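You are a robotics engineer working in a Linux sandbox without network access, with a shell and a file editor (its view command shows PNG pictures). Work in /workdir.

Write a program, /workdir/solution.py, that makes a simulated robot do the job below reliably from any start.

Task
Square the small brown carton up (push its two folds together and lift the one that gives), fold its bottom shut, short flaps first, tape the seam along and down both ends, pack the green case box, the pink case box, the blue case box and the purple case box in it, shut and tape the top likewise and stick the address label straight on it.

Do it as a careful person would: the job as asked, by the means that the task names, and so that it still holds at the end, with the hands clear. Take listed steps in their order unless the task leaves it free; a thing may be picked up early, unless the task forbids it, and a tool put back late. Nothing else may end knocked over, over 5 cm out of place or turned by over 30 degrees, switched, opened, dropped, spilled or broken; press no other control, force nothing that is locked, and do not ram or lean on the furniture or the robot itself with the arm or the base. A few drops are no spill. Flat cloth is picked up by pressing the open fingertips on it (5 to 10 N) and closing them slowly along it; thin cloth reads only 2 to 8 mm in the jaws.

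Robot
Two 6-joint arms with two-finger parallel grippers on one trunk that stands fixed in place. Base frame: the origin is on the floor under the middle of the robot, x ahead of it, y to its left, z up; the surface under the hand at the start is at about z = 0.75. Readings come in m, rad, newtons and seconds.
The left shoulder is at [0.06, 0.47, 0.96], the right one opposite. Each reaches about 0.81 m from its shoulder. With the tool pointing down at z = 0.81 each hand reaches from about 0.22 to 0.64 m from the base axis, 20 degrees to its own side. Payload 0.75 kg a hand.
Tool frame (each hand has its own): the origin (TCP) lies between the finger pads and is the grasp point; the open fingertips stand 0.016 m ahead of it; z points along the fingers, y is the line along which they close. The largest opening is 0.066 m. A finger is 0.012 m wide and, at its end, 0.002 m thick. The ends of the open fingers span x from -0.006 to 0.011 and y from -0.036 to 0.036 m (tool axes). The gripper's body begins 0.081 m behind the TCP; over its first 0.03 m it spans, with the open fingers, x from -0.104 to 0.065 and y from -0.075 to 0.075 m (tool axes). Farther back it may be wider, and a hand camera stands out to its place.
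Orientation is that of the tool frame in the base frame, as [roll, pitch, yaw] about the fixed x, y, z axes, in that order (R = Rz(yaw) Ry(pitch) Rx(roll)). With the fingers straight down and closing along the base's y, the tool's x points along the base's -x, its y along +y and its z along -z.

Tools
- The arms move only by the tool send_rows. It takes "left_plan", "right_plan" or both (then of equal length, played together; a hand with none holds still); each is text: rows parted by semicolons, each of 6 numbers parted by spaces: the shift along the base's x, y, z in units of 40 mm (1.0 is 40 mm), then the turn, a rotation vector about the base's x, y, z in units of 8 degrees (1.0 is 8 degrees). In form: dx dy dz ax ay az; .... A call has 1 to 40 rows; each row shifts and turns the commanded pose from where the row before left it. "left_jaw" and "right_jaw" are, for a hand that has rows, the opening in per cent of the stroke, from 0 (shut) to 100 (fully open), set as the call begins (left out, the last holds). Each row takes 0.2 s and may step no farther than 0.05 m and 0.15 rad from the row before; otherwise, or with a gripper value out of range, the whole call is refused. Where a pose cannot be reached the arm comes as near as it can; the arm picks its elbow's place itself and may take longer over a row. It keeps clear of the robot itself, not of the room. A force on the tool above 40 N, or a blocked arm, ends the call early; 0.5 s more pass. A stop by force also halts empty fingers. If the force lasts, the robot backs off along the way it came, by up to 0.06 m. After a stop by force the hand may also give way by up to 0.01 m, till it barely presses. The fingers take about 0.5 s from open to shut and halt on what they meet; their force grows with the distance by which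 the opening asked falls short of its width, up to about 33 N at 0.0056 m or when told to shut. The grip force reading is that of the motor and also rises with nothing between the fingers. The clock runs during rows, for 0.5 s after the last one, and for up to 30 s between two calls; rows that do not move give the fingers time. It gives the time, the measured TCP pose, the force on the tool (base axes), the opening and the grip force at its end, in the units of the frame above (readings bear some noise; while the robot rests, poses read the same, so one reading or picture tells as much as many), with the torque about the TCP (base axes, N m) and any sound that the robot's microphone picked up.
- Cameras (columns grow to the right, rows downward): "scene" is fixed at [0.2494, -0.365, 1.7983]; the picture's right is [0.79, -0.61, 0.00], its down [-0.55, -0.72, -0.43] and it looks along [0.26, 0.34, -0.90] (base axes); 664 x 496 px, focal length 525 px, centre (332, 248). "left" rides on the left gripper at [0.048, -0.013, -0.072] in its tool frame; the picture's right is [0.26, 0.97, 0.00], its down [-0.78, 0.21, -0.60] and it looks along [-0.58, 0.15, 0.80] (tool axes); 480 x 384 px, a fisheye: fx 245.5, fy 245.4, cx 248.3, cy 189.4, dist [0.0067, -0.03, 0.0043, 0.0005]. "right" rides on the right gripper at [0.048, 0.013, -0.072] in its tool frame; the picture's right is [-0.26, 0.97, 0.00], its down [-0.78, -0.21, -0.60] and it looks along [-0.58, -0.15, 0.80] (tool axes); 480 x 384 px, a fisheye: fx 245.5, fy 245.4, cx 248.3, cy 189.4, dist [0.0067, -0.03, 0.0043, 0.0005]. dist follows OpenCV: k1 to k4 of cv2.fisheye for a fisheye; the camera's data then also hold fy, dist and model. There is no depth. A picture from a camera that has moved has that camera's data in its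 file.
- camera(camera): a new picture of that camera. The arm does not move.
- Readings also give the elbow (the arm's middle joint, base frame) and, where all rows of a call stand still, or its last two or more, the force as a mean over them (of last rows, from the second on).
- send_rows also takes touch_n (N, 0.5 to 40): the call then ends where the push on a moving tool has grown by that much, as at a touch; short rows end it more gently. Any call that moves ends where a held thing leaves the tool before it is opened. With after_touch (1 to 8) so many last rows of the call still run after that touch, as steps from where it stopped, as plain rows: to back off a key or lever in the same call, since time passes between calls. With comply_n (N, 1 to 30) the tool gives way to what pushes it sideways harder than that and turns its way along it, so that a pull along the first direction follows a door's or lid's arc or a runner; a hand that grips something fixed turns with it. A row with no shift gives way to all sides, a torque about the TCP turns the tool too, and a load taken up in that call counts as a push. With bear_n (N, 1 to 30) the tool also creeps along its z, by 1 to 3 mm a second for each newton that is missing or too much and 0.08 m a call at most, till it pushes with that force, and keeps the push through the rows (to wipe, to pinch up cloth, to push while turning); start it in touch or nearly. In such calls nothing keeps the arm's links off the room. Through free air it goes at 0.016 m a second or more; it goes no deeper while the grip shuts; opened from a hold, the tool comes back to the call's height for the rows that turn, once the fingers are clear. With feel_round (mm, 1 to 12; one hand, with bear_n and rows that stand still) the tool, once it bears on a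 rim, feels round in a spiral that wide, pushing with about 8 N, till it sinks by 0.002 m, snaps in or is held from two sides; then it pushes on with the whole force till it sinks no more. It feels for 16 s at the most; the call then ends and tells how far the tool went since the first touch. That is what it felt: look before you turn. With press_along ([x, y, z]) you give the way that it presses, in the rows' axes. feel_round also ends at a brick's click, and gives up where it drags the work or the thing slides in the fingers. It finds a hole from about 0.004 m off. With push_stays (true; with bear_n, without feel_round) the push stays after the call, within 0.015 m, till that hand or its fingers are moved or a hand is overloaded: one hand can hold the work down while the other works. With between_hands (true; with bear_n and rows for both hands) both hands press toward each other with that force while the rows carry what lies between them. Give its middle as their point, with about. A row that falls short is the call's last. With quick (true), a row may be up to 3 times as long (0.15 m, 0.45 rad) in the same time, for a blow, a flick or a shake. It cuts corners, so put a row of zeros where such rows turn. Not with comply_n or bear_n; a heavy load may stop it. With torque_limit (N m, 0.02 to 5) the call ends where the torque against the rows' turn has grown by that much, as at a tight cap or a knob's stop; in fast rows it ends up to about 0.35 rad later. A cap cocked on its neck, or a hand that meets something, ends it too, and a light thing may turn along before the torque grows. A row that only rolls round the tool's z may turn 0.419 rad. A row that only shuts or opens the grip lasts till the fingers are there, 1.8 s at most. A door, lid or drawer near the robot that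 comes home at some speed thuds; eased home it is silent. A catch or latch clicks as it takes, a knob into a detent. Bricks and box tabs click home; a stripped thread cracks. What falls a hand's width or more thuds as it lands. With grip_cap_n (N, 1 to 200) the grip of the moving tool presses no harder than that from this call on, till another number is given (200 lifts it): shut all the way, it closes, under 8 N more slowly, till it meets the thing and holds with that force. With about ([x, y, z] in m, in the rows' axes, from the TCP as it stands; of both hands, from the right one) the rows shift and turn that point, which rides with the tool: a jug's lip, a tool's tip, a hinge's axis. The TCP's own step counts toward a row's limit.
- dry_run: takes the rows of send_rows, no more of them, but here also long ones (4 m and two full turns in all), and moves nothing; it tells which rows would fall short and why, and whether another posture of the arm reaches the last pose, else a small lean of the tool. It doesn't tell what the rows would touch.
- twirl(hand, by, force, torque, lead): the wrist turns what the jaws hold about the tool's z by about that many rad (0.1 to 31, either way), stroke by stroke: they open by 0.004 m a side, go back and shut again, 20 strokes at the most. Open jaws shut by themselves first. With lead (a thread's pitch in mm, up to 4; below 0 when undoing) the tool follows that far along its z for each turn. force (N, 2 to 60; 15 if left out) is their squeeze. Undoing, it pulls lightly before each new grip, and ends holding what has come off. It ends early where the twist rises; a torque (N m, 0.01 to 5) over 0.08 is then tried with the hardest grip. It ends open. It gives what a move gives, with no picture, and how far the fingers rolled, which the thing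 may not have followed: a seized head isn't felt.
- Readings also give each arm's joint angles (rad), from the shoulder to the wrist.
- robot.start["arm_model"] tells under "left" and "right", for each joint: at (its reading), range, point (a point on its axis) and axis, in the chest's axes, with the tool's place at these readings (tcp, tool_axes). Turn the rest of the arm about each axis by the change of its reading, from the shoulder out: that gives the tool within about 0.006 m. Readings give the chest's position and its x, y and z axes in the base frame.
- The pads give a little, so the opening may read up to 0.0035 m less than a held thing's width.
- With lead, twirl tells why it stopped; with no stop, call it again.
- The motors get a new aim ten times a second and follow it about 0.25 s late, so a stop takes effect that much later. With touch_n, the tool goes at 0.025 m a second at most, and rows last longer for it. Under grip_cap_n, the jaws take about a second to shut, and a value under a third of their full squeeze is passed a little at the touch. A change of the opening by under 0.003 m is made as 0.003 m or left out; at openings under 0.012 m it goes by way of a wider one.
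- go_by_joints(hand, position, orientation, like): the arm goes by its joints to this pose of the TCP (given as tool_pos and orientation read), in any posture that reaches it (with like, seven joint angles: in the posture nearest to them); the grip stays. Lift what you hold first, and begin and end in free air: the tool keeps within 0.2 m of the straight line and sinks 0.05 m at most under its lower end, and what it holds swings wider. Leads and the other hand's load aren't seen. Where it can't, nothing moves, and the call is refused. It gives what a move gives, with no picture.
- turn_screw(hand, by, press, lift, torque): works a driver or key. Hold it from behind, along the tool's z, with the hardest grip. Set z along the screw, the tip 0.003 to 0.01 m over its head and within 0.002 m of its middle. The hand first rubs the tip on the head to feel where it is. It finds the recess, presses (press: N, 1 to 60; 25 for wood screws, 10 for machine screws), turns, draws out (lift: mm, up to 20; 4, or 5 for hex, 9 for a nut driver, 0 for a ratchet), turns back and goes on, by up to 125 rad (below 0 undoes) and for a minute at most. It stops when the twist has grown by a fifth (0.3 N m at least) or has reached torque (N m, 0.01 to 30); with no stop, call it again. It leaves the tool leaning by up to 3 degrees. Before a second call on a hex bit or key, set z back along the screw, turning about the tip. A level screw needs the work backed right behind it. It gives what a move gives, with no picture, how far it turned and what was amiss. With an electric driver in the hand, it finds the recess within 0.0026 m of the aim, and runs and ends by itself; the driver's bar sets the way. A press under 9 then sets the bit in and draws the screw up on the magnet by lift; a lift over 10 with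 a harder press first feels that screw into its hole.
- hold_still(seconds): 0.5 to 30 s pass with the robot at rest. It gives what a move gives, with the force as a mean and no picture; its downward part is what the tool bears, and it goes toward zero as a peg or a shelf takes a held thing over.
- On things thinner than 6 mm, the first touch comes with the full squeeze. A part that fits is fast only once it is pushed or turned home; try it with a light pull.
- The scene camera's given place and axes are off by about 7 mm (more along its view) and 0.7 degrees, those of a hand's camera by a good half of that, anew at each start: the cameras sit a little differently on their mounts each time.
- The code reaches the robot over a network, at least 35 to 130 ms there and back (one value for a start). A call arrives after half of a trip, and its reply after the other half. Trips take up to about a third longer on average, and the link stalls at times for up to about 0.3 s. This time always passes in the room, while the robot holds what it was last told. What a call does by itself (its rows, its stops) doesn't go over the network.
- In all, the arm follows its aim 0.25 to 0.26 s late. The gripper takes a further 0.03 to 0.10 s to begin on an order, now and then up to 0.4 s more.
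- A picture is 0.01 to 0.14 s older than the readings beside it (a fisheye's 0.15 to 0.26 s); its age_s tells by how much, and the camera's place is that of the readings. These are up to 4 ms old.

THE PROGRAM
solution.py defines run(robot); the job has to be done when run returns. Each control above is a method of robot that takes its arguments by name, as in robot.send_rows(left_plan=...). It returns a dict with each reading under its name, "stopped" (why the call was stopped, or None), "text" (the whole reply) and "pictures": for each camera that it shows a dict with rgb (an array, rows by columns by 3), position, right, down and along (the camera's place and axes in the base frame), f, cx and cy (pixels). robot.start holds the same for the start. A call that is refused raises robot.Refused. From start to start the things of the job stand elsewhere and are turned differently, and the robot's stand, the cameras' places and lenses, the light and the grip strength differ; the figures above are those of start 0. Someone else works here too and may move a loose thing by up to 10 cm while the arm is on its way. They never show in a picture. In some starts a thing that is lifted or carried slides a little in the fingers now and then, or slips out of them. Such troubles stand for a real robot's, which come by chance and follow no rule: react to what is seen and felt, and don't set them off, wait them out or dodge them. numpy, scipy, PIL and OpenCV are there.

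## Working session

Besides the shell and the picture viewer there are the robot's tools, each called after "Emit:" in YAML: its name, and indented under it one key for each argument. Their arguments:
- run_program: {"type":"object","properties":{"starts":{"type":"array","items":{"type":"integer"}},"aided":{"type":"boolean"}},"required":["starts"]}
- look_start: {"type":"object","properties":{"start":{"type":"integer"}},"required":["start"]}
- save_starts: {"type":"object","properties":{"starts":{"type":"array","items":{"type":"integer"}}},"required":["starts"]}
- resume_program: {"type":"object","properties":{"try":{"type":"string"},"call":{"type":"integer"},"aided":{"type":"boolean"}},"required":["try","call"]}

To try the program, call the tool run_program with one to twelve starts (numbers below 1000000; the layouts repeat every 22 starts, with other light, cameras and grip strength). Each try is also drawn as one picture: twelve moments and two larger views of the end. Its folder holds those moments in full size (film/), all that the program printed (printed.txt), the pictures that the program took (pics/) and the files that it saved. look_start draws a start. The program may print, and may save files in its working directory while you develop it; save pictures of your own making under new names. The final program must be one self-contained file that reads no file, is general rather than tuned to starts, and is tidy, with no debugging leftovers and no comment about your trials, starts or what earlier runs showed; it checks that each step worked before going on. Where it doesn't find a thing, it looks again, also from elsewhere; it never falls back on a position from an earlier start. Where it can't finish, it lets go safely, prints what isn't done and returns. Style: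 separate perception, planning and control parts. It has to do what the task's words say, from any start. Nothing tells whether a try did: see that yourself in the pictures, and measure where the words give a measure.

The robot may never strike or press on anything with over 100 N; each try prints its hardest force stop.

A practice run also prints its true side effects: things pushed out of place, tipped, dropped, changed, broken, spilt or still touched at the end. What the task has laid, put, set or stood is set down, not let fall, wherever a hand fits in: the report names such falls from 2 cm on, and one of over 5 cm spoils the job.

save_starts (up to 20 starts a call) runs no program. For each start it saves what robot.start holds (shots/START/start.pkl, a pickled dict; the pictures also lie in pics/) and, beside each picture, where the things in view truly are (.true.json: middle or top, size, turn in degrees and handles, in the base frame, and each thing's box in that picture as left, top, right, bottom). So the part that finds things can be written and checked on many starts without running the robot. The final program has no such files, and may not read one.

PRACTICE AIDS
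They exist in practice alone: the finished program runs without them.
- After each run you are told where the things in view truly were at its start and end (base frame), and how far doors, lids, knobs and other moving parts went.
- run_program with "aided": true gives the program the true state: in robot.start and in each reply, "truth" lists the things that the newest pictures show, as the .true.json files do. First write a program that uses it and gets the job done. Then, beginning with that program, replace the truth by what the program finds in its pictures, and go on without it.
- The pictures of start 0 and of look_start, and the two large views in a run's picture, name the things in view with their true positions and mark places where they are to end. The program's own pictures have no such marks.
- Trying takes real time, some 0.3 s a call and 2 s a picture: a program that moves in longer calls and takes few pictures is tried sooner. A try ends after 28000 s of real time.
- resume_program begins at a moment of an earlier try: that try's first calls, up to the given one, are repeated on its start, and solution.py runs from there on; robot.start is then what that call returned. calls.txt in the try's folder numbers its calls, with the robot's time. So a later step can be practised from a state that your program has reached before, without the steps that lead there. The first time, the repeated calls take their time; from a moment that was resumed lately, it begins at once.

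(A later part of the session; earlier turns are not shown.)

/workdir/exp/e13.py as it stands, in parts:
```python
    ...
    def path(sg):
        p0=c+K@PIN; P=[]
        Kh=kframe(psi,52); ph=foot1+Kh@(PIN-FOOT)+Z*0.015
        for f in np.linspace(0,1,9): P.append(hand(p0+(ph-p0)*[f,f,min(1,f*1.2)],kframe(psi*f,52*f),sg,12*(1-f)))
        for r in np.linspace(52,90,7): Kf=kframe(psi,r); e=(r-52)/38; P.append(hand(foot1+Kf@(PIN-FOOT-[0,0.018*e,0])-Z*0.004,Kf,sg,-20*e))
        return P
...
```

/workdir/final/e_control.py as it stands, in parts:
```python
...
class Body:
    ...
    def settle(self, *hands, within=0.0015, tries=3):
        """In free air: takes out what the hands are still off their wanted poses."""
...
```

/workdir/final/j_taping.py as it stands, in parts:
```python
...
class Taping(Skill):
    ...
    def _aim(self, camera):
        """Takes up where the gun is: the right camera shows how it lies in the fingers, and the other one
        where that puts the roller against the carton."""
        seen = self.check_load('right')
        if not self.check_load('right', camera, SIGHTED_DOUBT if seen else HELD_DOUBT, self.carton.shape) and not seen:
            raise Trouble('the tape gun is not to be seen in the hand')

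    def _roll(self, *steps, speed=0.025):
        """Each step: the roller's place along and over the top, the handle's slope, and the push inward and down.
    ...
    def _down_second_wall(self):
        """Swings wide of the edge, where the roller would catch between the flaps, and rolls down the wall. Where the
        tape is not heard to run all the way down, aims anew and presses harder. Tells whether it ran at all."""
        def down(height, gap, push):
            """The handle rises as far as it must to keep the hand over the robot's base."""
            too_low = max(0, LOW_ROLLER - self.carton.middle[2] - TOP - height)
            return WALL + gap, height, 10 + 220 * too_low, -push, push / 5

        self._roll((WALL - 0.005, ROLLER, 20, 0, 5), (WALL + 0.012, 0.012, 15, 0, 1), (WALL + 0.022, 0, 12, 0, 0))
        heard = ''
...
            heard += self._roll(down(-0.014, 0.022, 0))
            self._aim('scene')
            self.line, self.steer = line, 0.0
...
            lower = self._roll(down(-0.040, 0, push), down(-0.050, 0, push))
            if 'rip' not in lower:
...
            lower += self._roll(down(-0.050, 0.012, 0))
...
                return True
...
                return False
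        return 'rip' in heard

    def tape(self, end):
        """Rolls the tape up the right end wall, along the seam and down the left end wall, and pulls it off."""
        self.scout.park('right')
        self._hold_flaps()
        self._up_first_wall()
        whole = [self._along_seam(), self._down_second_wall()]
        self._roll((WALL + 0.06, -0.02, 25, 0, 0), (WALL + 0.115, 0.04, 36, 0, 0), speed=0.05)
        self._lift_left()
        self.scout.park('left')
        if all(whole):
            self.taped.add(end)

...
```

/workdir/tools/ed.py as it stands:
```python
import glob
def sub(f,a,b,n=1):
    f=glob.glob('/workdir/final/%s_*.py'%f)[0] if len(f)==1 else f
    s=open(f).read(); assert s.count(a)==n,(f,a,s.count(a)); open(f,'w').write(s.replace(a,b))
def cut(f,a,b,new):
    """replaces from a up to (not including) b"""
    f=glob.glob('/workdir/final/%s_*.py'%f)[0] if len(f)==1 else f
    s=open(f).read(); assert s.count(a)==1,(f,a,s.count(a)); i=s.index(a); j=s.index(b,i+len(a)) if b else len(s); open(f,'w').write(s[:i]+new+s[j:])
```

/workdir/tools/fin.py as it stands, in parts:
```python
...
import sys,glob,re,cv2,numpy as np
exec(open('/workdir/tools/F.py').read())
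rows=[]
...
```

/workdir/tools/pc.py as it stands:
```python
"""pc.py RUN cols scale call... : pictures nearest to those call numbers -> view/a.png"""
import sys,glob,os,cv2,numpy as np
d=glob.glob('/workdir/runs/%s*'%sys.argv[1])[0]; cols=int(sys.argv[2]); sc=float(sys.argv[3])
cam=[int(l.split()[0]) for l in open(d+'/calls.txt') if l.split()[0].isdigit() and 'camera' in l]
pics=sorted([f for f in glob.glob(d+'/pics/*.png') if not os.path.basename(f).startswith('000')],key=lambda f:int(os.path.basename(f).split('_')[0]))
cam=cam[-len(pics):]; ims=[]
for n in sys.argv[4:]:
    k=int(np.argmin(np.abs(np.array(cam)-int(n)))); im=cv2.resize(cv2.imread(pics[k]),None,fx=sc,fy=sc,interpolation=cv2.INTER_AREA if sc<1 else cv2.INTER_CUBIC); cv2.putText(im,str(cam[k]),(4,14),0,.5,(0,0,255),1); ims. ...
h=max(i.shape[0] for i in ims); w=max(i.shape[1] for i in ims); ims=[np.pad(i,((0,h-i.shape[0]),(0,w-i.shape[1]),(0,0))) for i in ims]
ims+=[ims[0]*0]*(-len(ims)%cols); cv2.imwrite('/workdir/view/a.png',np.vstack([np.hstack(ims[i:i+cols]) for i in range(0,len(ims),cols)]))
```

Emit:
resume_program:
  try: "112_start67"
  call: 700
  aided: true

```text
start 67: the program ran to its end; ended at 1469 s after 85 calls; force stops 0; side effects: order carton front top is still touched; order gun is still touched; picture: runs/116_start67/film.png
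truly, at the start (base frame, m): green case box middle [0.346, 0.102, 0.769], turned -41.0 degrees; small brown carton inside top [0.435, -0.085, 0.838], turned -90.0 degrees; pink case box middle [0.376, 0.24, 0.769], turned 170.0 degrees; blue case box middle [0.487, 0.139, 0.769], turned 90.0 degrees; purple case box middle [0.692, -0.273, 0.769], turned -83.0 degrees; address label middle [0.625, 0.16, 0.825], turned -90.0 degrees; small brown carton left bottom flap middle [0.39, -0.05, 0.759], turned to 0.0 degrees (shut 90.0, open 0.0); small brown carton front bottom flap middle [0.386, -0.085, 0.752], turned to 0.0 degrees (shut 90.0, open 0.0); small brown carton back bottom flap middle [0.386, -0.255, 0.762], turned to 0.0 degrees (shut 90.0, open 0.0); small brown carton left wall middle [0.48, -0.05, 0.759], turned to 2.0 degrees (shut 90.0, open 0.0); small brown carton back wall middle [0.48, -0.255, 0.762], turned to 178.0 degrees (shut 90.0, open 0.0); label feeder middle [0.651, 0.16, 0.787], turned -90.0 degrees; small brown carton left top flap middle [0.57, -0.05, 0.759], turned to 0.0 degrees (shut 90.0, open 0.0)
truly, at the end (base frame, m): small brown carton middle [0.476, -0.082, 0.802], turned -34.0 degrees; address label middle [0.625, 0.16, 0.825], turned -90.0 degrees; small brown carton front top flap middle [0.451, -0.117, 0.853], turned to 90.3 degrees (shut 90.0, open 0.0); red tape gun middle [0.207, -0.002, 0.895], turned -34.0 degrees; small brown carton left top flap middle [0.365, -0.11, 0.849], turned to 90.0 degrees (shut 90.0, open 0.0); small brown carton right top flap middle [0.493, -0.201, 0.849], turned to 90.0 degrees (shut 90.0, open 0.0); small brown carton back top flap middle [0.407, -0.193, 0.853], turned to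 90.2 degrees (shut 90.0, open 0.0); small brown carton front bottom flap middle [0.451, -0.117, 0.752], turned to 90.0 degrees (shut 90.0, open 0.0); small brown carton left bottom flap middle [0.365, -0.11, 0.755], turned to 89.7 degrees (shut 90.0, open 0.0); small brown carton left wall middle [0.329, -0.087, 0.802], turned to 87.8 degrees (shut 90.0, open 0.0); small brown carton right wall middle [0.53, -0.224, 0.802], turned to 87.8 degrees (shut 90.0, open 0.0); small brown carton back wall middle [0.383, -0.229, 0.802], turned to 92.2 degrees (shut 90.0, open 0.0); label feeder middle [0.651, 0.16, 0.787], turned -90.0 degrees; leaflet middle [0.869, -0.22, 0.883], turned -90.0 degrees
truly, parts that move: small brown carton left bottom flap turns from 90 (shut) to 0 (open) degrees: 0 at the start, 0 to 89.7 on the way, 89.7 at the end; small brown carton front bottom flap turns from 90 (shut) to 0 (open) degrees: 0 at the start, 0 to 90 on the way, 90 at the end; small brown carton back bottom flap turns from 90 (shut) to 0 (open) degrees: 0 at the start, 0 to 0 on the way, 0 at the end; small brown carton left wall turns from 90 (shut) to 0 (open) degrees: 2 at the start, 2 to 87.8 on the way, 87.8 at the end; small brown carton back wall turns from 90 (shut) to 0 (open) degrees: 178 at the start, 92.2 to 178 on the way, 92.2 at the end; small brown carton left top flap turns from 90 (shut) to 0 (open) degrees: 0 at the start, 0 to 90 on the way, 90 at the end; small brown carton front top flap turns from 90 (shut) to 0 (open) degrees: 53.1 at the start, 53.1 to 90.3 on the way, 90.3 at the end; small brown carton back top flap turns from 90 (shut) to 0 (open) degrees: 51.8 at the start, 51.8 to 90.3 on the way, 90.2 at the end
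```

```bash
cd /workdir && tail -n +5 runs/116_start67/log.txt | cut -c1-150
```

```text
  fit None True [ 2. -4. -4.] [ 0.9  1.9 -1.4]
  fit scene True [1. 2. 3.] [ 0.7 -1.2  0.6]
#752 (151 -20 10 0 0) kin 152 -2 -19 > a153 n-6 h-19 al11 roll-1 |C 429 -154 y56 
#754 (143 -20 10 0 0) kin 143 0 -20 > a145 n-4 h-23 al11 roll-0 |C 429 -154 y56 
#756 (135 -20 10 -3 0) kin 133 1 -23 > a135 n-2 h-23 al11 roll0 |C 429 -155 y56 
#758 (135 -20 10 -8 1) kin 134 -0 -23 > a136 n-2 h-25 al11 roll0 |C 429 -155 y56 rip
#760 (135 -30 11 -8 1) kin 133 1 -33 > a136 n-3 h-34 al13 roll0 |C 429 -155 y56 
#762 (135 -40 14 -8 1) kin 134 -1 -40 > a135 n-3 h-41 al15 roll0 |C 429 -155 y56 rip
#764 (135 -50 16 -8 1) kin 133 1 -51 > a136 n-3 h-52 al18 roll0 |C 429 -155 y56 
#766 (147 -50 16 0 0) kin 147 -1 -50 > a149 n-6 h-50 al18 roll-1 |C 429 -155 y56 
escalate
#768 (147 -20 10 0 0) kin 147 0 -20 > a149 n-4 h-22 al11 roll-1 |C 429 -155 y56 
#770 (135 -20 10 -3 0) kin 133 1 -24 > a136 n-2 h-25 al11 roll0 |C 429 -155 y56 
#772 (135 -20 10 -10 2) kin 133 1 -25 > a135 n-1 h-26 al11 roll0 |C 429 -155 y56 rip
#774 (135 -20 10 -12 2) kin 133 1 -25 > a136 n-1 h-28 al12 roll0 |C 429 -155 y56 
#776 (135 -35 13 -12 2) kin 131 -0 -39 > a136 n-3 h-43 al16 roll-0 |C 429 -155 y56 rip
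#778 (135 -50 16 -12 2) kin 130 0 -50 > a136 n-2 h-57 al19 roll0 |C 429 -155 y56 snap, rip
#780 (135 -57 17 -13 2) kin 128 1 -57 > a136 n1 h-67 al22 roll0 |C 429 -155 y56 rip
#782 (147 -50 16 0 0) kin 148 -2 -49 > a156 n-4 h-59 al21 roll-1 |C 429 -155 y56 
  fit None False [0. 0. 0.] [0. 0. 0.]
```

```bash
cd /workdir && python3 - <<'EOF'
import sys; sys.path.insert(0,'/workdir/tools')
from ed import *
cut('j',"        for line, push in ((0, 8)","    def tape(self","""        for line, push in ((0, 8), (0.003, 9), (-0.003, 10)):
            heard += self._roll(down(-0.014, 0.022, 0))
            self._aim('scene')
            self.line, self.steer = line, 0.0
            heard += self._roll(down(-0.020, 0.016, 0))
            self.body.settle('right', within=0.002, tries=2)
            upper = self._roll(down(-0.020, 0.008, 0), down(-0.020, 0, 3), down(-0.020, 0, push), down(-0.030, 0, push))
            lower = self._roll(down(-0.040, 0, push), down(-0.050, 0, push))
            if 'rip' not in lower:
                lower += self._roll(down(-0.057, 0, push))
            lower += self._roll(down(-0.050, 0.012, 0))
            heard += upper + lower
            if 'rip' in lower or upper.count('rip') > 1:
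                return True
            if 'snap' in heard:
                return False
        return 'rip' in heard

""")
EOF
grep -n "camera" runs/112_start67/calls.txt | awk '{print $1}' | cut -d: -f2 | awk '$1>695 && $1<1004' | tr '\n' ' '; python3 tools/pc.py 112_start67 3 0.8 699 710 712 982 994 996
```

```text
699 700 702 708 711 713 744 746 758 760 772 774 786 788 804 808 819 820 821 824 827 830 832 833 835 836 841 842 844 848 851 853 885 887 899 901 913 915 927 929 945 949 959 960 961 964 967 970 972 973 976 977 982 983 985 991 994 996 1003 
```

View /workdir/view/a.png

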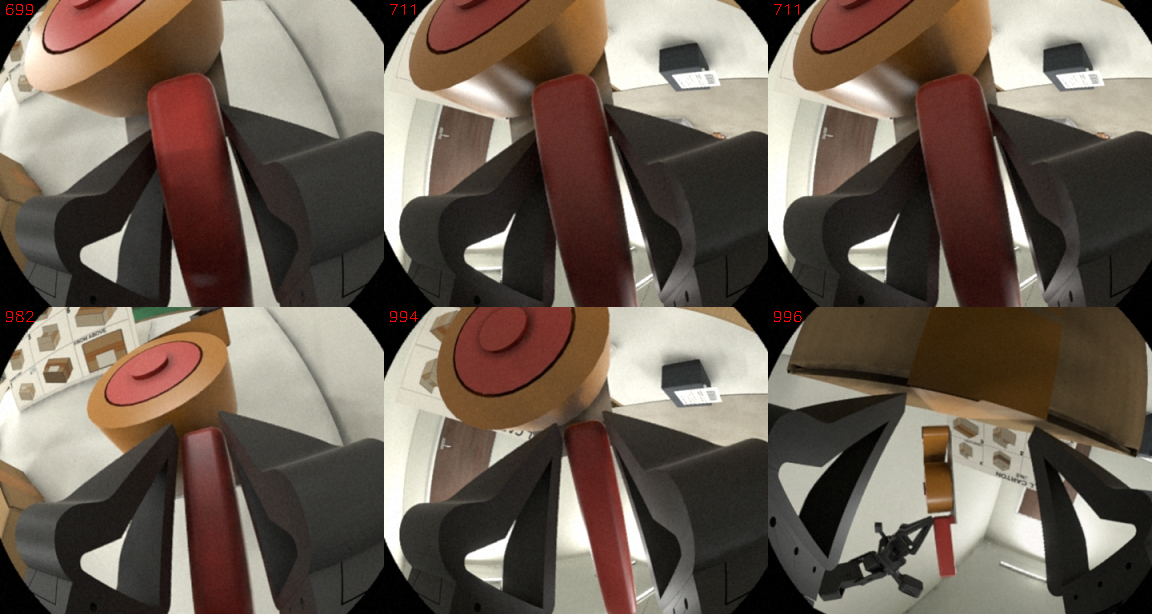

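```bash
cd /workdir && ls final tools exp && wc -l final/*.py && cat build.py
```

```text
exp:
bt.py
cal.py
drop.py
e1.py
e10.py
e11.py
e12.py
e13.py
e14.py
e15.py
e16.py
e17.py
e18.py
e19.py
e2.py
e20.py
e21.py
e22.py
e23.py
e24.py
e25.py
e26.py
e27.py
e28.py
e29.py
e3.py
e30.py
e31.py
e32.py
e33.py
e34.py
e35.py
e36.py
e37.py
e4.py
e5.py
e6.py
e7.py
e8.py
e9.py
gb.py
gt.py
gt2.py
snap.py
x1.py
x2.py
x3.py
x4.py
x5.py
x6.py
x7.py
x8.py
x9.py

final:
a_geometry.py
b_vision.py
c_things.py
d_planning.py
e_control.py
f_looking.py
g_boxes.py
h_erecting.py
i_folding.py
j_taping.py
k_label.py
y_job.py

tools:
C.py
F.py
T.py
calfit.py
calmodel.py
ck.py
crop.py
dev.py
ed.py
ends.py
fin.py
geo.py
hyp.py
jfit.py
jfit2.py
jfit3.py
lg.sh
lk.py
margin.py
mock.py
mock2.py
mock_hooks.py
pc.py
pics.py
pp.py
restfit.py
rips.py
sheet.py
sum.sh
sweep.py
t_cal.py
t_dims.py
t_dims2.py
t_find.py
t_verify.py
tab.py
walls.py
wrap.py
   164 final/a_geometry.py
   366 final/b_vision.py
   404 final/c_things.py
   209 final/d_planning.py
   271 final/e_control.py
   135 final/f_looking.py
   396 final/g_boxes.py
   257 final/h_erecting.py
   128 final/i_folding.py
   250 final/j_taping.py
   152 final/k_label.py
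   133 final/y_job.py
  2865 total
#!/usr/bin/env python3
"""build.py [final] | [from=RUNNO:step] [until=step] [trace=a,b] [truths=1] [looks=1] [extra=file]"""
import sys,glob,pickle,re
src=''.join(open(f).read() for f in sorted(glob.glob('/workdir/final/[a-y]_*.py')))
if sys.argv[1:]!=['final']:
    D=dict(a.split('=') for a in sys.argv[1:])
    for k in D:
        if D[k].isdigit(): D[k]=int(D[k])
    if 'trace' in D: D['trace']=D['trace'].split(',')
    if 'from' in D:
        no,step=D.pop('from').split(':'); d=glob.glob('/workdir/runs/%s*'%(no if '_' in no else no.zfill(3)))
        d=[x for x in d if x.endswith(no)] if '_' in no else d; assert len(d)==1,d
        D['resume']=d[0]+'/ck_%s.pkl'%step
        print('resume',d[0].split('/')[-1],re.search(r'== %s #(\d+)'%step,open((glob.glob(d[0]+'/log.txt')+[d[0]+'/printed.txt'])[0]).read()).group(1))
    src+='\nDEV=%r\n'%D+open('/workdir/tools/dev.py').read()
    if 'extra' in D: src+=open(D['extra']).read()
open('/workdir/solution.py','w').write(src)
```

```bash
cd /workdir && cat final/j_taping.py
```

```text
# ======================================================================================
# The steps: taping
# ======================================================================================

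GUN_WEIGHT = 3.5
SETTLED_TILT = 52
ROLLER = 0.0115
WALL = END + ROLLER
DEPTH = 0.044
LEAST_DEPTHS = (0.052, 0.052, 0.032)
LOW_ROLLER = 0.837
NOD = 0.0027
SIGHTED_DOUBT = (0.002, 0.001, 0.002, 1, 3, 1)


def gun_grip(tilt):
    """The tool's pose in the gun's frame: deep and from behind, so that the handle's tail bears on the hand."""
    axes = frame([sin(tilt), 0, -cos(tilt)], -Y)
    return np.array([-0.19, GUN_HANDLE[1], 0]) + axes[:, 2] * 0.0106, axes


class Taping(Skill):
    """Works the tape gun with the right hand."""

    def __init__(self, body, scout):
        super().__init__(body, scout)
        self.gun_place = self.gripped_at = None
        self.line = self.steer = 0.0
        self.taped, self.sealed, self.rejected = set(), set(), collections.Counter()

    def _gun_at(self, along, height, slope, aside=0.0):
        """The tool's pose with the roller so far from the middle of the top, and the handle raised by `slope`."""
        carton = self.carton
        forward = -carton.along * cos(slope) - Z * sin(slope)
        axes = np.column_stack([forward, np.cross(carton.near, forward), carton.near])
        return self.holding('right', (carton.at(along, aside, TOP + height), axes))

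    def _ready(self):
        return self._gun_at(-END - 0.07, 0.03, 68)

    def _at_gun(self, tilt, skew):
        """The tool's poses over the lying gun's handle and on it."""
        place, axes = compose(rigid_pose(self.world['gun']), gun_grip(tilt))
        return [(place + Z * height, rz(skew) @ axes) for height in (0.055, 0.025, 0)]

    def _lies_at(self, place, within, turned):
        return norm(self.world['gun'][:2] - place[:2]) < within and abs(wrap(self.world['gun'][3] - place[3])) < turned

    @staticmethod
    def _raised(q):
        """The arm swung up from the shoulder: near the gun's place the wrist is too straight for a plain lift."""
        return q - np.radians([0, 19, 0, 0, 0, 0])

    def take_gun(self):
        """Takes the gun up. Unless it has been dropped there, the place where it lies is the one to go back to."""
        body, arm = self.body, self.arms['right']
        skews = (0, -3, 3, -6, 6) + (-12, 12) * ('gun' in self.world.fallen)
        options = [(abs(tilt - 41) / 10 + abs(skew) / 6, tilt, skew) for tilt in (33, 37, 41, 43) for skew in skews]
        before = self.world['gun']
        grip = body.approach('right', self._at_gun, options, 0.05, -0.005, without=['gun'])
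        if not self.still_there('gun', before, 'right', 'scene'):
            return
        above, near, on = self._at_gun(*grip)
        body.move(0.03, right=near)
        body.settle('right', within=0.002, tries=2)
        if not (self.still_there('gun', self.world['gun'], 'right', 'scene', leave=('right', above))
                and self.reach_in('right', on, above)):
            return
        body.move(jaws={'right': 0}, grip=200, rest=1.0)
        if not 0.016 < arm.gap < 0.027:
            raise Trouble('the tape gun was not gripped')
        if 'gun' not in self.world.fallen:
            self.gun_place, self.gripped_at = self.world['gun'], arm.goal
        arm.load = Load('gun', inverse(gun_grip(SETTLED_TILT)), GUN, GUN_BALLS, GUN_WEIGHT,
                        self._raised(self.gripped_at))
        self.world.forget('gun')
        self.scout.lying.discard('gun')
        body.move(0.04, right=self._raised(arm.goal), rest=2)
        self.check_load('right')

    def _hold_flaps(self):
        """The left fingertips press both long flaps shut near the left end."""
        body = self.body

        def make(height, pitch, force=0):
            return (*with_tip(self.carton.at(0.088, 0, TOP + height), pointing(-self.carton.along, pitch)), -Z * force)

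        body.approach('left', lambda: [make(0.075, 38), make(0, 26)], [(0,)], WIDE, without=['carton'])
        self.confirm()
        body.move(left=make(0.055, 38))
        body.settle('left')
        body.move(0.03, left=[make(0.035, 36, 3), make(0.015, 32, 8), make(0.004, 26, 20)])
        self.world.expect('carton', self.carton.but(upper=90).numbers, FOLDED_DOUBT)
        self.scout.sees('carton', carton_doubt(place=0.004, yaw=2, long=3), 'scene')

    def _hold_side(self):
        """The left fingertips press the carton down at its far side, clear of the gun."""
        def make(yaw, pitch, height=0.03, force=0):
            carton = self.carton
            axes = pointing(rz(yaw) @ carton.near, pitch)
            return [(*with_tip(carton.at(-0.01, -0.058, TOP + height), axes), -Z * force)]

        options = [(abs(yaw) / 30 + abs(pitch - 30) / 20, yaw, pitch)
                   for yaw in (0, 15, 30, 45) for pitch in (25, 32, 40)]
        chosen = self.body.approach('left', make, options, 0)
        self.body.move(left=make(*chosen, 0.012))
        self.body.settle('left')
        self.body.move(0.03, left=make(*chosen, 0.004, 18))

    def _lift_left(self):
        arm = self.arms['left']
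        self.body.move(0.04, left=[(*arm.wanted, np.zeros(3)), shifted(arm.wanted, Z * 0.055)])

    def _aim(self, camera):
        """Takes up where the gun is: the right camera shows how it lies in the fingers, and the other one
        where that puts the roller against the carton."""
        seen = self.check_load('right')
        if not self.check_load('right', camera, SIGHTED_DOUBT if seen else HELD_DOUBT, self.carton.shape) and not seen:
            raise Trouble('the tape gun is not to be seen in the hand')

    def _roll(self, *steps, speed=0.025):
        """Each step: the roller's place along and over the top, the handle's slope, and the push inward and down.
        The gun nods in the fingers under the push. After each step the roller is steered back to its line.
        Gives the sounds: tape rips as it pays out and snaps as it parts."""
        carton, arm = self.carton, self.arms['right']
        self.body.listen()
        for a, height, slope, inward, down in steps:
            push, across = carton.along * inward - Z * down, carton.along * sin(slope) - Z * cos(slope)
            pose = shifted(self._gun_at(a, height, slope, self.line + self.steer), across * NOD * (push @ across))
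            self.body.move(speed, 20, right=(*pose, push))
            off = (compose(arm.pose, arm.load.pose)[0] - carton.middle) @ carton.near - self.line
            self.steer = np.clip(self.steer - 0.6 * off, -0.015, 0.015)
        return self.body.listen()

    def _up_first_wall(self):
        """Starts the strip halfway down the right end wall; where it does not take, tries again a little aside."""
        body = self.body
        for self.line in (0, 0.007, -0.007):
            body.travel('right', nearest('right', self._ready(), np.zeros(6)))
            self._aim('left')
            body.move(right=[self._gun_at(-WALL - 0.04, -DEPTH, 80),
                             self._gun_at(-WALL - 0.012, -DEPTH, 84, self.line)])
            body.settle('right')
            self.steer = 0.0
            self._roll((-WALL, -DEPTH, 84, 2.5, 0), (-WALL, -DEPTH, 84, 5, 0))
            if 'rip' in self._roll((-WALL, -0.03, 83, 5, 0), (-WALL, -0.015, 80, 5, 0), (-WALL, -0.003, 77, 4.5, 0)):
                return
            self._roll((-WALL - 0.015, -0.005, 77, 0, 0), (-WALL - 0.05, 0.02, 70, 0, 0))
        raise Trouble('the tape does not take')

    def _along_seam(self):
        """Tells whether the tape ran all the way. Once it holds the flaps, the left hand moves out of its way."""
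        heard = [self._roll((-WALL, 0.005, 74, 4, 0), (-WALL + 0.004, 0.02, 68, 2.5, 0), (-END + 0.008, 0.02, 64, 1, 0),
                            (-END + 0.012, ROLLER, 62, 1, 7), (-0.085, ROLLER, 60, 1, 7), (-0.055, ROLLER, 58, 1, 7),
                            speed=0.04)]
        self._lift_left()
        self.body.move(left=shifted(self.arms['left'].wanted, -self.carton.near * 0.14 + self.carton.along * 0.02))
        self._hold_side()
        heard += [self._roll((a, ROLLER, slope, 1, 7), speed=0.05)
                  for a, slope in ((-0.02, 54), (0.03, 46), (0.08, 36), (0.112, 26))]
        return all('rip' in sounds and 'snap' not in sounds for sounds in heard)

    def _down_second_wall(self):
        """Swings wide of the edge, where the roller would catch between the flaps, and rolls down the wall. Where the
        tape is not heard to run all the way down, aims anew and presses harder. Tells whether it ran at all."""
        def down(height, gap, push):
            """The handle rises as far as it must to keep the hand over the robot's base."""
            too_low = max(0, LOW_ROLLER - self.carton.middle[2] - TOP - height)
            return WALL + gap, height, 10 + 220 * too_low, -push, push / 5

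        self._roll((WALL - 0.005, ROLLER, 20, 0, 5), (WALL + 0.012, 0.012, 15, 0, 1), (WALL + 0.022, 0, 12, 0, 0))
        heard = ''
        for line, push in ((0, 8), (0.003, 9), (-0.003, 10)):
            heard += self._roll(down(-0.014, 0.022, 0))
            self._aim('scene')
            self.line, self.steer = line, 0.0
            heard += self._roll(down(-0.020, 0.016, 0))
            self.body.settle('right', within=0.002, tries=2)
            upper = self._roll(down(-0.020, 0.008, 0), down(-0.020, 0, 3), down(-0.020, 0, push), down(-0.030, 0, push))
            lower = self._roll(down(-0.040, 0, push), down(-0.050, 0, push))
            if 'rip' not in lower:
                lower += self._roll(down(-0.057, 0, push))
            lower += self._roll(down(-0.050, 0.012, 0))
            heard += upper + lower
            if 'rip' in lower or upper.count('rip') > 1:
                return True
            if 'snap' in heard:
                return False
        return 'rip' in heard

    def tape(self, end):
        """Rolls the tape up the right end wall, along the seam and down the left end wall, and pulls it off."""
        self.scout.park('right')
        self._hold_flaps()
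        self._up_first_wall()
        whole = [self._along_seam(), self._down_second_wall()]
        self._roll((WALL + 0.06, -0.02, 25, 0, 0), (WALL + 0.115, 0.04, 36, 0, 0), speed=0.05)
        self._lift_left()
        self.scout.park('left')
        if all(whole):
            self.taped.add(end)

    def put_gun(self):
        """Lays the gun down where it was taken from."""
        body, arm = self.body, self.arms['right']
        self.scout.park('right')
        self.check_load('right')
        fingers = inverse(arm.load.pose)[0]
        down = shifted(fk('right', self.gripped_at),
                       rigid_pose(self.gun_place)[1] @ (fingers - gun_grip(SETTLED_TILT)[0]))
        body.move(0.04, right=nearest('right', shifted(down, Z * 0.022), self.gripped_at))
        body.settle('right', within=0.003, tries=1)
        for height in (0.015, 0.008, 0.001):
            if arm.lag[2] < 0.005:
                body.move(0.03, right=shifted(down, Z * height))
        down = shifted(arm.wanted, Z * max(0, arm.lag[2] - 0.003))
        arm.load = None
        self.scout.lying.add('gun')
        self.world.expect('gun', self.gun_place, LYING_DOUBT)
        body.move(0.02, right=down, rest=0.4)
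        body.move(jaws={'right': 0.05}, rest=0.8)
        body.move(right=shifted(down, Z * 0.025))
        body.move(right=(arm.goal + self._raised(arm.goal)) / 2)
        self.scout.park('right')
        self.scout.locate('gun', 2 * LYING_DOUBT)
        (self.world.fallen.discard if self._lies_at(self.gun_place, 0.03, 18) else self.world.fallen.add)('gun')

    def _measure(self, hand):
        """Looks at that hand's end of the carton, from one side after another. Gives how far the tape reaches down
        there and how much of the seam it is seen to cover."""
        face = END_FLAP[hand]
        for roll, swing in itertools.product((0, 30, -30), (30, 15, 45)):
            spot = self.carton.hinges[face]
            if self.scout.look_from(hand, *spot[:2], 0.25, heading(self.carton.out[face]) - swing, 36, roll, spot[2]):
                depth = tape_on(self.scout.view, self.carton, face)
                if depth is not None:
                    return depth, tape_on(self.scout.view, self.carton, 'top') or 0
        raise Trouble('the tape is not to be seen')

    def inspect(self, end):
        """Looks the strip over; where it falls short, another is laid. After two such, shorter ends will do."""
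        self.scout.locate('carton', self.doubt)
        from_above = tape_on(self.scout.view, self.carton, 'top') or 0
        depths, shares = zip(*[self._measure(hand) for hand in HANDS])
        self.scout.park(*HANDS)
        if min(depths) >= LEAST_DEPTHS[min(self.rejected[end], 2)] and max(from_above, *shares) > 0.9:
            self.sealed.add(end)
        else:
            self.taped.discard(end)
            self.rejected[end] += 1
```

```bash
cd /workdir && cat final/g_boxes.py
```

```text
# ======================================================================================
# The steps: moving the boxes
# ======================================================================================

BOX_GRIP, BOX_WEIGHT = 12, 0.8
GAP_UNDER_BOX = 0.008
PACKING_TILT = 19
FLAT_THICKNESS = 0.008
HELD_DOUBT = (0.005, 0.001, 0.005, 2.5, 7, 2.5)
LEANS = (0, -15, 15, -30, 30, -45, 45, -55, 55)
CARRYING_LAZINESS = 0.6


def box_grip(lean, flip, skew=0):
    """The tool's pose in a box's frame: the jaws close on its long sides, a little above its middle."""
    return with_tip((0, 0, 0.002), rx(skew) @ ry(lean) @ frame(-Z, flip * Y))


def backed(pose, back, up=0.0):
    return shifted(pose, Z * up - pose[1][:, 2] * back)


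def corners(shape):
    p = shape.panels
    return np.concatenate([p[:, 0] + a * p[:, 1] + b * p[:, 2] for a in (0, 0.25, 0.5, 0.75, 1) for b in (0, 0.5, 1)])


class Skill:
    """What the steps have in common."""

    def __init__(self, body, scout):
        self.body, self.scout, self.world, self.arms = body, scout, body.world, body.arms

    @property
    def carton(self):
        return Carton(self.world['carton'])

    @property
    def doubt(self):
        """How far the standing carton's numbers may be off."""
        upper = self.carton.upper
        return carton_doubt(place=0.008, yaw=3, shear=4 if upper.max() < 45 else 1.5, upper=2 * (upper.min() < 85))

    def refine(self, doubt, *cameras):
        """With the hands near it: makes sure that the carton is still there, and takes up its place more closely."""
        before = self.carton
        if not self.scout.sees('carton', doubt, *cameras) or norm(self.carton.middle - before.middle) > 0.014:
            raise Trouble('the carton is not where it was')

    def confirm(self):
        """Makes sure, as far as the arms let it be seen from above, that the carton has not been moved."""
        trial = copy.deepcopy(self.world)
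        trial.expect('carton', trial['carton'], carton_doubt(place=0.006, yaw=2))
        seen = trial.learn(self.body.view('scene'))['carton']
        if seen is False or norm(trial['carton'][:2] - self.carton.middle[:2]) > 0.009:
            raise Trouble('the carton is not where it was')

    def still_there(self, name, before, *cameras, leave=None):
        """Tells whether a thing that a hand is about to take still lies as it did. If not, it is found anew;
        before that, `leave` names a hand and the pose to which it draws back."""
        seen = self.scout.sees(name, LYING_DOUBT, *cameras)
        now = self.world[name]
        if seen and norm(now[:2] - before[:2]) < 0.015 and abs(wrap(now[3] - before[3])) < 7:
            return True
        if leave:
            self.body.move(**dict([leave]))
        if not seen:
            self.scout.locate(name)
        return False

    def reach_in(self, hand, pose, back):
        """Lowers the open fingers about a thing. Where they land on something instead, the hand draws back."""
        self.body.move(0.03, **{hand: pose})
        if self.arms[hand].lag[2] > 0.008:
            self.body.move(**{hand: back})
            return False
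        self.body.settle(hand, within=0.0025, tries=2)
        return True

    def holding(self, hand, pose):
        """The tool's pose at which the held thing has that pose."""
        return compose(pose, inverse(self.arms[hand].load.pose))

    def _lost(self, hand):
        """Tells whether the load has left the fingers; if so, it is to be looked for on the table."""
        arm = self.arms[hand]
        if arm.load is None or arm.load.name == 'label' or arm.gap > 0.015:
            return False
        self.scout.lying.add(arm.load.name)
        self.world.fallen.add(arm.load.name)
        arm.load = None
        return True

    def _check_grip(self, hand):
        if self._lost(hand):
            raise Trouble(f'the {hand} hand has lost what it held')

    def check_load(self, hand, camera=None, doubt=HELD_DOUBT, backdrop=None):
        """Makes sure that the hand still holds its load. Tells whether a camera shows how that lies in the fingers."""
        self.body.move(**{hand: []}, rest=0.4)
        self._check_grip(hand)
        arm = self.arms[hand]
        load = arm.load
        view = self.body.view(camera or hand)
        pose = fit_held(view, load.shape, compose(arm.pose, load.pose), inverse(load.pose)[0], doubt, backdrop)
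        if pose is not None:
            load.pose = compose(inverse(arm.pose), pose)
        return pose is not None

    def back_off(self, hand):
        """Ends any push, lets go of what is no load, and draws the hand back by the clearest of a few ways."""
        body, arm = self.body, self.arms[hand]
        body.move(**{hand: []}, rest=1.0)
        self._lost(hand)
        if np.abs(arm.joints - PARKED[hand]).max() < 0.2:
            return
        arm.goal, arm.trim = arm.joints, np.zeros(6)
        jaws = {hand: max(arm.opening, min(arm.gap + 0.014, WIDE))} if arm.load is None else {}
        body.move(0.03, **{hand: arm.goal}, jaws=jaws, rest=0.4)
        room, here = body.room(hand), arm.wanted
        ways = [nearest(hand, backed(here, back, up), arm.goal)
                for back, up in ((0.05, 0.01), (0.04, 0.03), (0.02, 0.05), (0, 0.06))]
        ways = [q for q in ways if q is not None and np.abs(q - arm.goal).max() < 0.8]
        if ways:
            body.move(0.03, **{hand: max(ways, key=lambda q: room.clearance(q) + room.clearance((q + arm.goal) / 2))})

    def drag(self, hand, name, spot, goal, force, opening):
        """Presses the fingertips on a spot of a thing's top and slides it to the goal (x, y, yaw). They grip the
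        better, the steeper they stand."""
        now = self.world[name]
        middle, swing = np.r_[now[:2], 0], goal[2] - now[3]

        def make(bearing, pitch, roll, push=0):
            axes = pointing(rz(bearing) @ X, pitch, roll)
            path = [with_tip(middle + share * np.r_[goal[:2] - now[:2], 0] + rz(share * swing) @ (spot - middle),
                             rz(share * swing) @ axes) for share in (0, 0.5, 1)]
            way = np.r_[unit(goal[:2] - now[:2]) * 0.3, -1]
            on = [(*shifted(pose, Z * (0.004 + 0.005 * cos(pitch))), push * (way if k else -Z))
                  for k, pose in enumerate(path)]
            return [shifted(path[0], Z * 0.04), shifted(path[0], Z * 0.015), *on, shifted(path[-1], Z * 0.04)]

        options = [((90 - pitch) / 15, bearing, pitch, roll) for bearing in range(-90, 91, 15)
                   for pitch in (88, 78, 68, 60, 53, 46) for roll in (0, 180)]
        arguments = self.body.approach(hand, make, options, opening, without=[name])
        poses = make(*arguments, force)
        self.body.move(**{hand: poses[1]})
        self.body.settle(hand)
        self.body.move(0.03, **{hand: poses[2]}, rest=0.4)
        self.body.move(0.04, 15, **{hand: poses[3:5]}, rest=0.4)
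        here = self.arms[hand].pose
        self.body.move(0.04, **{hand: [(*here, -0.5 * force * Z), shifted(here, Z * 0.05)]})
        now[[0, 1, 3]] = goal
        return now


class Boxes(Skill):
    """Picks boxes up and sets them down."""

    def __init__(self, body, scout):
        super().__init__(body, scout)
        self.packed, self.origins, self.awkward = set(), {}, set()
        self.slots, self.tidy = [(-1, -1), (-1, 1), (1, -1), (1, 1)], True

    def _to_box(self, colour, lean, flip, skew):
        grip = compose(rigid_pose(self.world[colour]), box_grip(lean, flip, skew))
        return [backed(grip, 0.03, 0.025), backed(grip, 0.005, 0.022), grip, shifted(grip, Z * 0.06)]

    @staticmethod
    def _to_place(held, numbers):
        down = compose(rigid_pose(numbers), inverse(held))
        return [shifted(down, Z * 0.06), shifted(down, Z * GAP_UNDER_BOX)]

    def _grips_to(self, hand, colour, places):
        """The grips by which the hand can take the box up and set it down at one of the places. Those cost
        least that need little turning of the joints in between, which keeps the box low and steady."""
        room, grips = self.body.room(hand, [colour, OTHER[hand]], WIDE), []
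        for lean, flip in itertools.product(LEANS, (1, -1)):
            with contextlib.suppress(NoRoom):
                skews = [(abs(lean) / 90 + abs(skew) / 15, lean, flip, skew) for skew in (0, -9, 9)]
                grip, q, cost = choose(room, functools.partial(self._to_box, colour), skews, PARKED[hand], 0.002)
                setting_down = functools.partial(self._to_place, inverse(box_grip(lean, flip)))
                cost += choose(room, setting_down, places, q, 0.005, laziness=CARRYING_LAZINESS)[2]
                grips.append((cost, *grip))
        return grips

    def pick(self, hand, colour, grips):
        """Takes the box up by one of those grips; tells whether it lay there and is held now."""
        body, arm = self.body, self.arms[hand]
        before = self.world[colour]
        grip = body.approach(hand, functools.partial(self._to_box, colour), grips, WIDE, 0.002, without=[colour])
        body.settle(hand, within=0.003, tries=1)
        if not self.still_there(colour, before, hand, 'scene'):
            return False
        poses = self._to_box(colour, *grip)
        body.move(**{hand: poses[1]})
        body.settle(hand)
        if not (self.still_there(colour, self.world[colour], hand, leave=(hand, poses[0]))
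                and self.reach_in(hand, poses[2], poses[0])):
            return False
        body.move(jaws={hand: 0}, grip=BOX_GRIP, rest=1.2)
        if abs(arm.gap - before[6]) > 0.005:
            widths = [width for width in BOX[1:] if abs(arm.gap - width) <= 0.005]
            body.move(jaws={hand: WIDE}, rest=0.6)
            body.move(**{hand: poses[3]})
            if widths:
                # From afar a box on its broad side and one on its narrow side can look alike; the jaws tell.
                box = resting_box(*self.world[colour][[0, 1, 3]], widths[0], before[4])
                self.world.expect(colour, box, 2 * LYING_DOUBT)
                return False
            self.world.forget(colour)
            self.world.fallen.add(colour)
            raise Trouble(f'the {colour} box was not gripped')
        held = compose(inverse(arm.pose), rigid_pose(self.world[colour]))
        arm.load = Load(colour, (held[0] * [1, 0, 1], box_grip(*grip[:2])[1].T),
                        Shape.block((0, 0, 0), box_size(before[6]), colour), box_balls(before[6]), BOX_WEIGHT)
        self.origins[colour] = self.world[colour]
        self.world.forget(colour)
        self.scout.lying.discard(colour)
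        body.move(**{hand: poses[3]}, rest=0.6)
        self._check_grip(hand)
        return True

    def put(self, hand, places):
        """Sets the held box on the table at the best of the places, each a cost and the box's numbers."""
        body, arm = self.body, self.arms[hand]
        make = functools.partial(self._to_place, arm.load.pose)
        room = body.room(hand, opening=WIDE)
        (numbers,), q, _ = choose(room, make, places, arm.goal, 0.002, laziness=CARRYING_LAZINESS)
        body.travel(hand, q)
        above, near = make(numbers)
        body.move(**{hand: near})
        body.settle(hand, within=0.003, tries=1)
        body.move(0.03, **{hand: shifted(near, -Z * (GAP_UNDER_BOX + 0.002))})
        self._check_grip(hand)
        body.move(jaws={hand: WIDE}, rest=0.6)
        self.world.expect(arm.load.name, numbers, LYING_DOUBT)
        self.scout.lying.add(arm.load.name)
        arm.load = None
        body.move(**{hand: above})

    def _places(self, hand, colour):
        """Free places for a box: aside for the left hand, and between the hands for the right one.
        The flat carton serves as a place, too."""
        if hand == 'left':
            spots = [(4 * abs(x - 0.4) + 3 * y, x, y)
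                     for x in (0.33, 0.40, 0.47, 0.54) for y in (0.44, 0.50, 0.56, 0.62)]
        else:
            spots = [(6 * abs(y - 0.02), x, y) for x in (0.34, 0.38, 0.42) for y in np.arange(-0.04, 0.13, 0.03)]
        others = [name for name in self.world.things if name not in (colour, 'carton')]
        width = (self.world if colour in self.world else self.origins)[colour][6]
        shape, card, places = Shape.joined([self.world.shape(name) for name in others]), self.world.shape('carton'), []
        for (cost, x, y), swing in itertools.product(spots, (0, -15, 15) if hand == 'left' else range(-90, 90, 15)):
            box = resting_box(x, y, heading([x, y, 0] - shoulder('left')) + swing, width)
            points = corners(BUILD[colour](box))
            to_card = card.distance(points[points[:, 2] < TABLE + 0.001] + Z * FLAT_THICKNESS)
            on_card = to_card.max() < 0.006
            apart = all(norm(self.world[name][:2] - [x, y]) > 0.115 for name in others)
            if apart and shape.distance(points).min() > 0.018 and (on_card or to_card.min() > 0.018):
                box[2] += FLAT_THICKNESS * on_card
                places += [(cost + abs(swing) / 60, box + [0, 0, 0, half, 0, 0, 0]) for half in (0, 180)]
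        return places

    def _draw_near(self, colour):
        """Slides a box that no hand can grip toward a shoulder and away from other things, as far as there is room."""
        now, tried = self.world[colour], []
        others = Shape.joined([self.world.shape(name) for name in self.world.things if name != colour])
        points, axes = corners(self.world.shape(colour)), rigid_pose(now)[1]
        for hand, bearing in itertools.product(HANDS, range(-100, 101, 20)):
            away = (now[:3] - shoulder(hand)) * [1, 1, 0]
            way = -rz(bearing) @ unit(away)
            spot = now[:3] + Z * (now[2] - TABLE) + axes[:, 0] * 0.025 * (way @ axes[:, 0])
            for length in np.arange(0.02, 0.17, 0.02):
                gap, line = others.distance(points + way * length).min(), away + way * length
                if gap < min(0.012, others.distance(points).min()) or now[0] + way[0] * length < 0.35:
                    break
                reach = norm(line) - 0.1 * abs(cos(now[3] - heading(line))) ** 3
                cost = max(reach, 0.53) + 0.1 * length + 0.5 * norm(away) + max(0, 0.05 - gap)
                tried.append((cost, hand, spot, np.r_[(now[:3] + way * length)[:2], now[3]]))
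        self.scout.park(*HANDS)
        for _, hand, spot, goal in sorted(tried, key=lambda t: t[0])[:30]:
            with contextlib.suppress(NoRoom):
                self.world.expect(colour, self.drag(hand, colour, spot, goal, 5, 0), 3 * LYING_DOUBT)
                self.scout.park(hand)
                return self.scout.locate(colour, 3 * LYING_DOUBT)
        raise Trouble(f'the {colour} box cannot be reached')

    def in_way(self, depth=1.0):
        """The boxes on the table, less far ahead than `depth`, that don't lie ready at the left side yet."""
        boxes = {colour: self.world[colour] for colour in COLOURS if colour in self.world}
        astray = [colour for colour, box in boxes.items()
                  if box[0] < depth and (box[1] < 0.39 or box[4] or colour in self.awkward)]
        return sorted(astray, key=lambda colour: -boxes[colour][1])

    def clear_away(self, colours):
        """Brings one of those boxes a stage nearer to its place at the left side."""
        for hand, colour in itertools.product(HANDS, colours):
            places = self._places(hand, colour)
            grips = self._grips_to(hand, colour, places)
            if grips:
                self.scout.park(OTHER[hand])
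                if self.pick(hand, colour, grips):
                    self.put(hand, places)
                    self.awkward.discard(colour)
                    self.scout.look('scene')
                return
        self._draw_near(colours[0])

    def set_down_held(self):
        for hand, arm in self.arms.items():
            if arm.load is not None and arm.load.name in COLOURS:
                self.put(hand, self._places(hand, arm.load.name) + [(9, self.origins[arm.load.name])])

    def _into_slot(self, slot, width, held, half):
        """The way down into a corner of the carton. The box is tilted so that the hand stays between the flaps."""
        carton, poses = self.carton, []
        height = TABLE + 2 * CARD + box_size(width) @ [0, sin(PACKING_TILT), cos(PACKING_TILT)] / 2
        for along, near, up, tilt in ((0.04, 0.02, 0.20, 0.3), (0.058, 0.032, 0.125, 1), (0.058, 0.030, 0.075, 1),
                                      (0.058, 0.028, 0.04, 1), (0.058, 0.032, GAP_UNDER_BOX, 1)):
            middle = np.r_[carton.at(along * slot[0], near * slot[1], 0)[:2], height + up]
            axes = rz(carton.yaw + 90) @ rx(PACKING_TILT * tilt * slot[1]) @ rz(half)
            poses.append(compose((middle, axes), inverse(held)))
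        return poses

    def pack(self, colour):
        """Sets a box into the next corner of the open carton."""
        body, arm, ways, slot = self.body, self.arms['left'], [(0, 0), (0, 180)], self.slots[0]
        width = self.world[colour][6]
        room = Room('left', hand_balls('left', width + 0.008), [self.carton.shape], self.world.wall)

        def fitting(lean):
            make = functools.partial(self._into_slot, slot, width, inverse(box_grip(lean, 1)))
            try:
                return choose(room, make, ways, PARKED['left'], 0, 0.008)[2]
            except NoRoom:
                return np.inf

        costs = {lean: fitting(lean) + abs(lean) / 60 for lean in range(-30, 31, 6)}
        grips = [(cost, lean * flip, flip, 0) for lean, cost in costs.items() if cost < np.inf for flip in (1, -1)]
        if not grips:
            raise NoRoom('the left hand finds no way into the carton')
        try:
            if not self.pick('left', colour, grips):
                return
        except NoRoom:
            return self.awkward.add(colour)
        self.scout.locate('carton', STANDING_DOUBT * carton_doubt(place=1, yaw=1))
        room = body.room('left', COLOURS, width + 0.002)
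        lowering = functools.partial(self._into_slot, slot, width, arm.load.pose)
        (half,), q, _ = choose(room, lowering, ways, arm.goal, -0.003, 0.008)
        body.travel('left', q)
        self.check_load('left')
        self.confirm()
        poses = self._into_slot(slot, width, arm.load.pose, half)
        try:
            self._lower_inside(poses)
            self._check_grip('left')
            body.move(jaws={'left': width + 0.010}, rest=0.8)
            arm.load = None
            self.packed.add(colour)
            self.slots.remove(slot)
        finally:
            body.move(0.05, left=[pose for pose in poses[::-1] if pose[0][2] > arm.pose[0][2]] or poses[0])

    def _lower_inside(self, poses):
        """Where a fallen box may lie in the way, the hand feels its way down and stops on it."""
        body, arm = self.body, self.arms['left']
        body.move(left=poses[:2])
        body.settle('left')
        floor = shifted(poses[-1], -Z * (GAP_UNDER_BOX + 0.001))
        if self.tidy:
            body.move(0.04, left=poses[2:])
            body.settle('left', within=0.003, tries=1)
            body.move(0.02, left=floor)
        else:
            body.move(0.04, left=poses[2])
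            for share in np.linspace(0.1, 1, 10):
                if arm.lag[2] < 0.006:
                    body.move(0.02, left=between(poses[2], floor, share))

    def look_inside(self):
        """A box that has slipped from the fingers into the open carton counts as packed, in the nearest corner."""
        carton, lost = self.carton, self.world.fallen & set(COLOURS) - self.packed
        if not lost or carton.roll or carton.lower.min() < 45:
            return
        for bearing in (90, 150):
            self.scout.look_from('left', *carton.middle[:2], 0.34, bearing, 80, 0, TABLE + BOX[2])
            for colour in lost - self.packed:
                spot = box_inside(self.scout.view, carton, colour)
                if spot is not None:
                    self.world.forget(colour)
                    self.scout.lying.discard(colour)
                    self.packed.add(colour)
                    self.slots.remove(max(self.slots, key=lambda slot: spot @ slot))
                    self.tidy = False
        self.scout.park('left')
```

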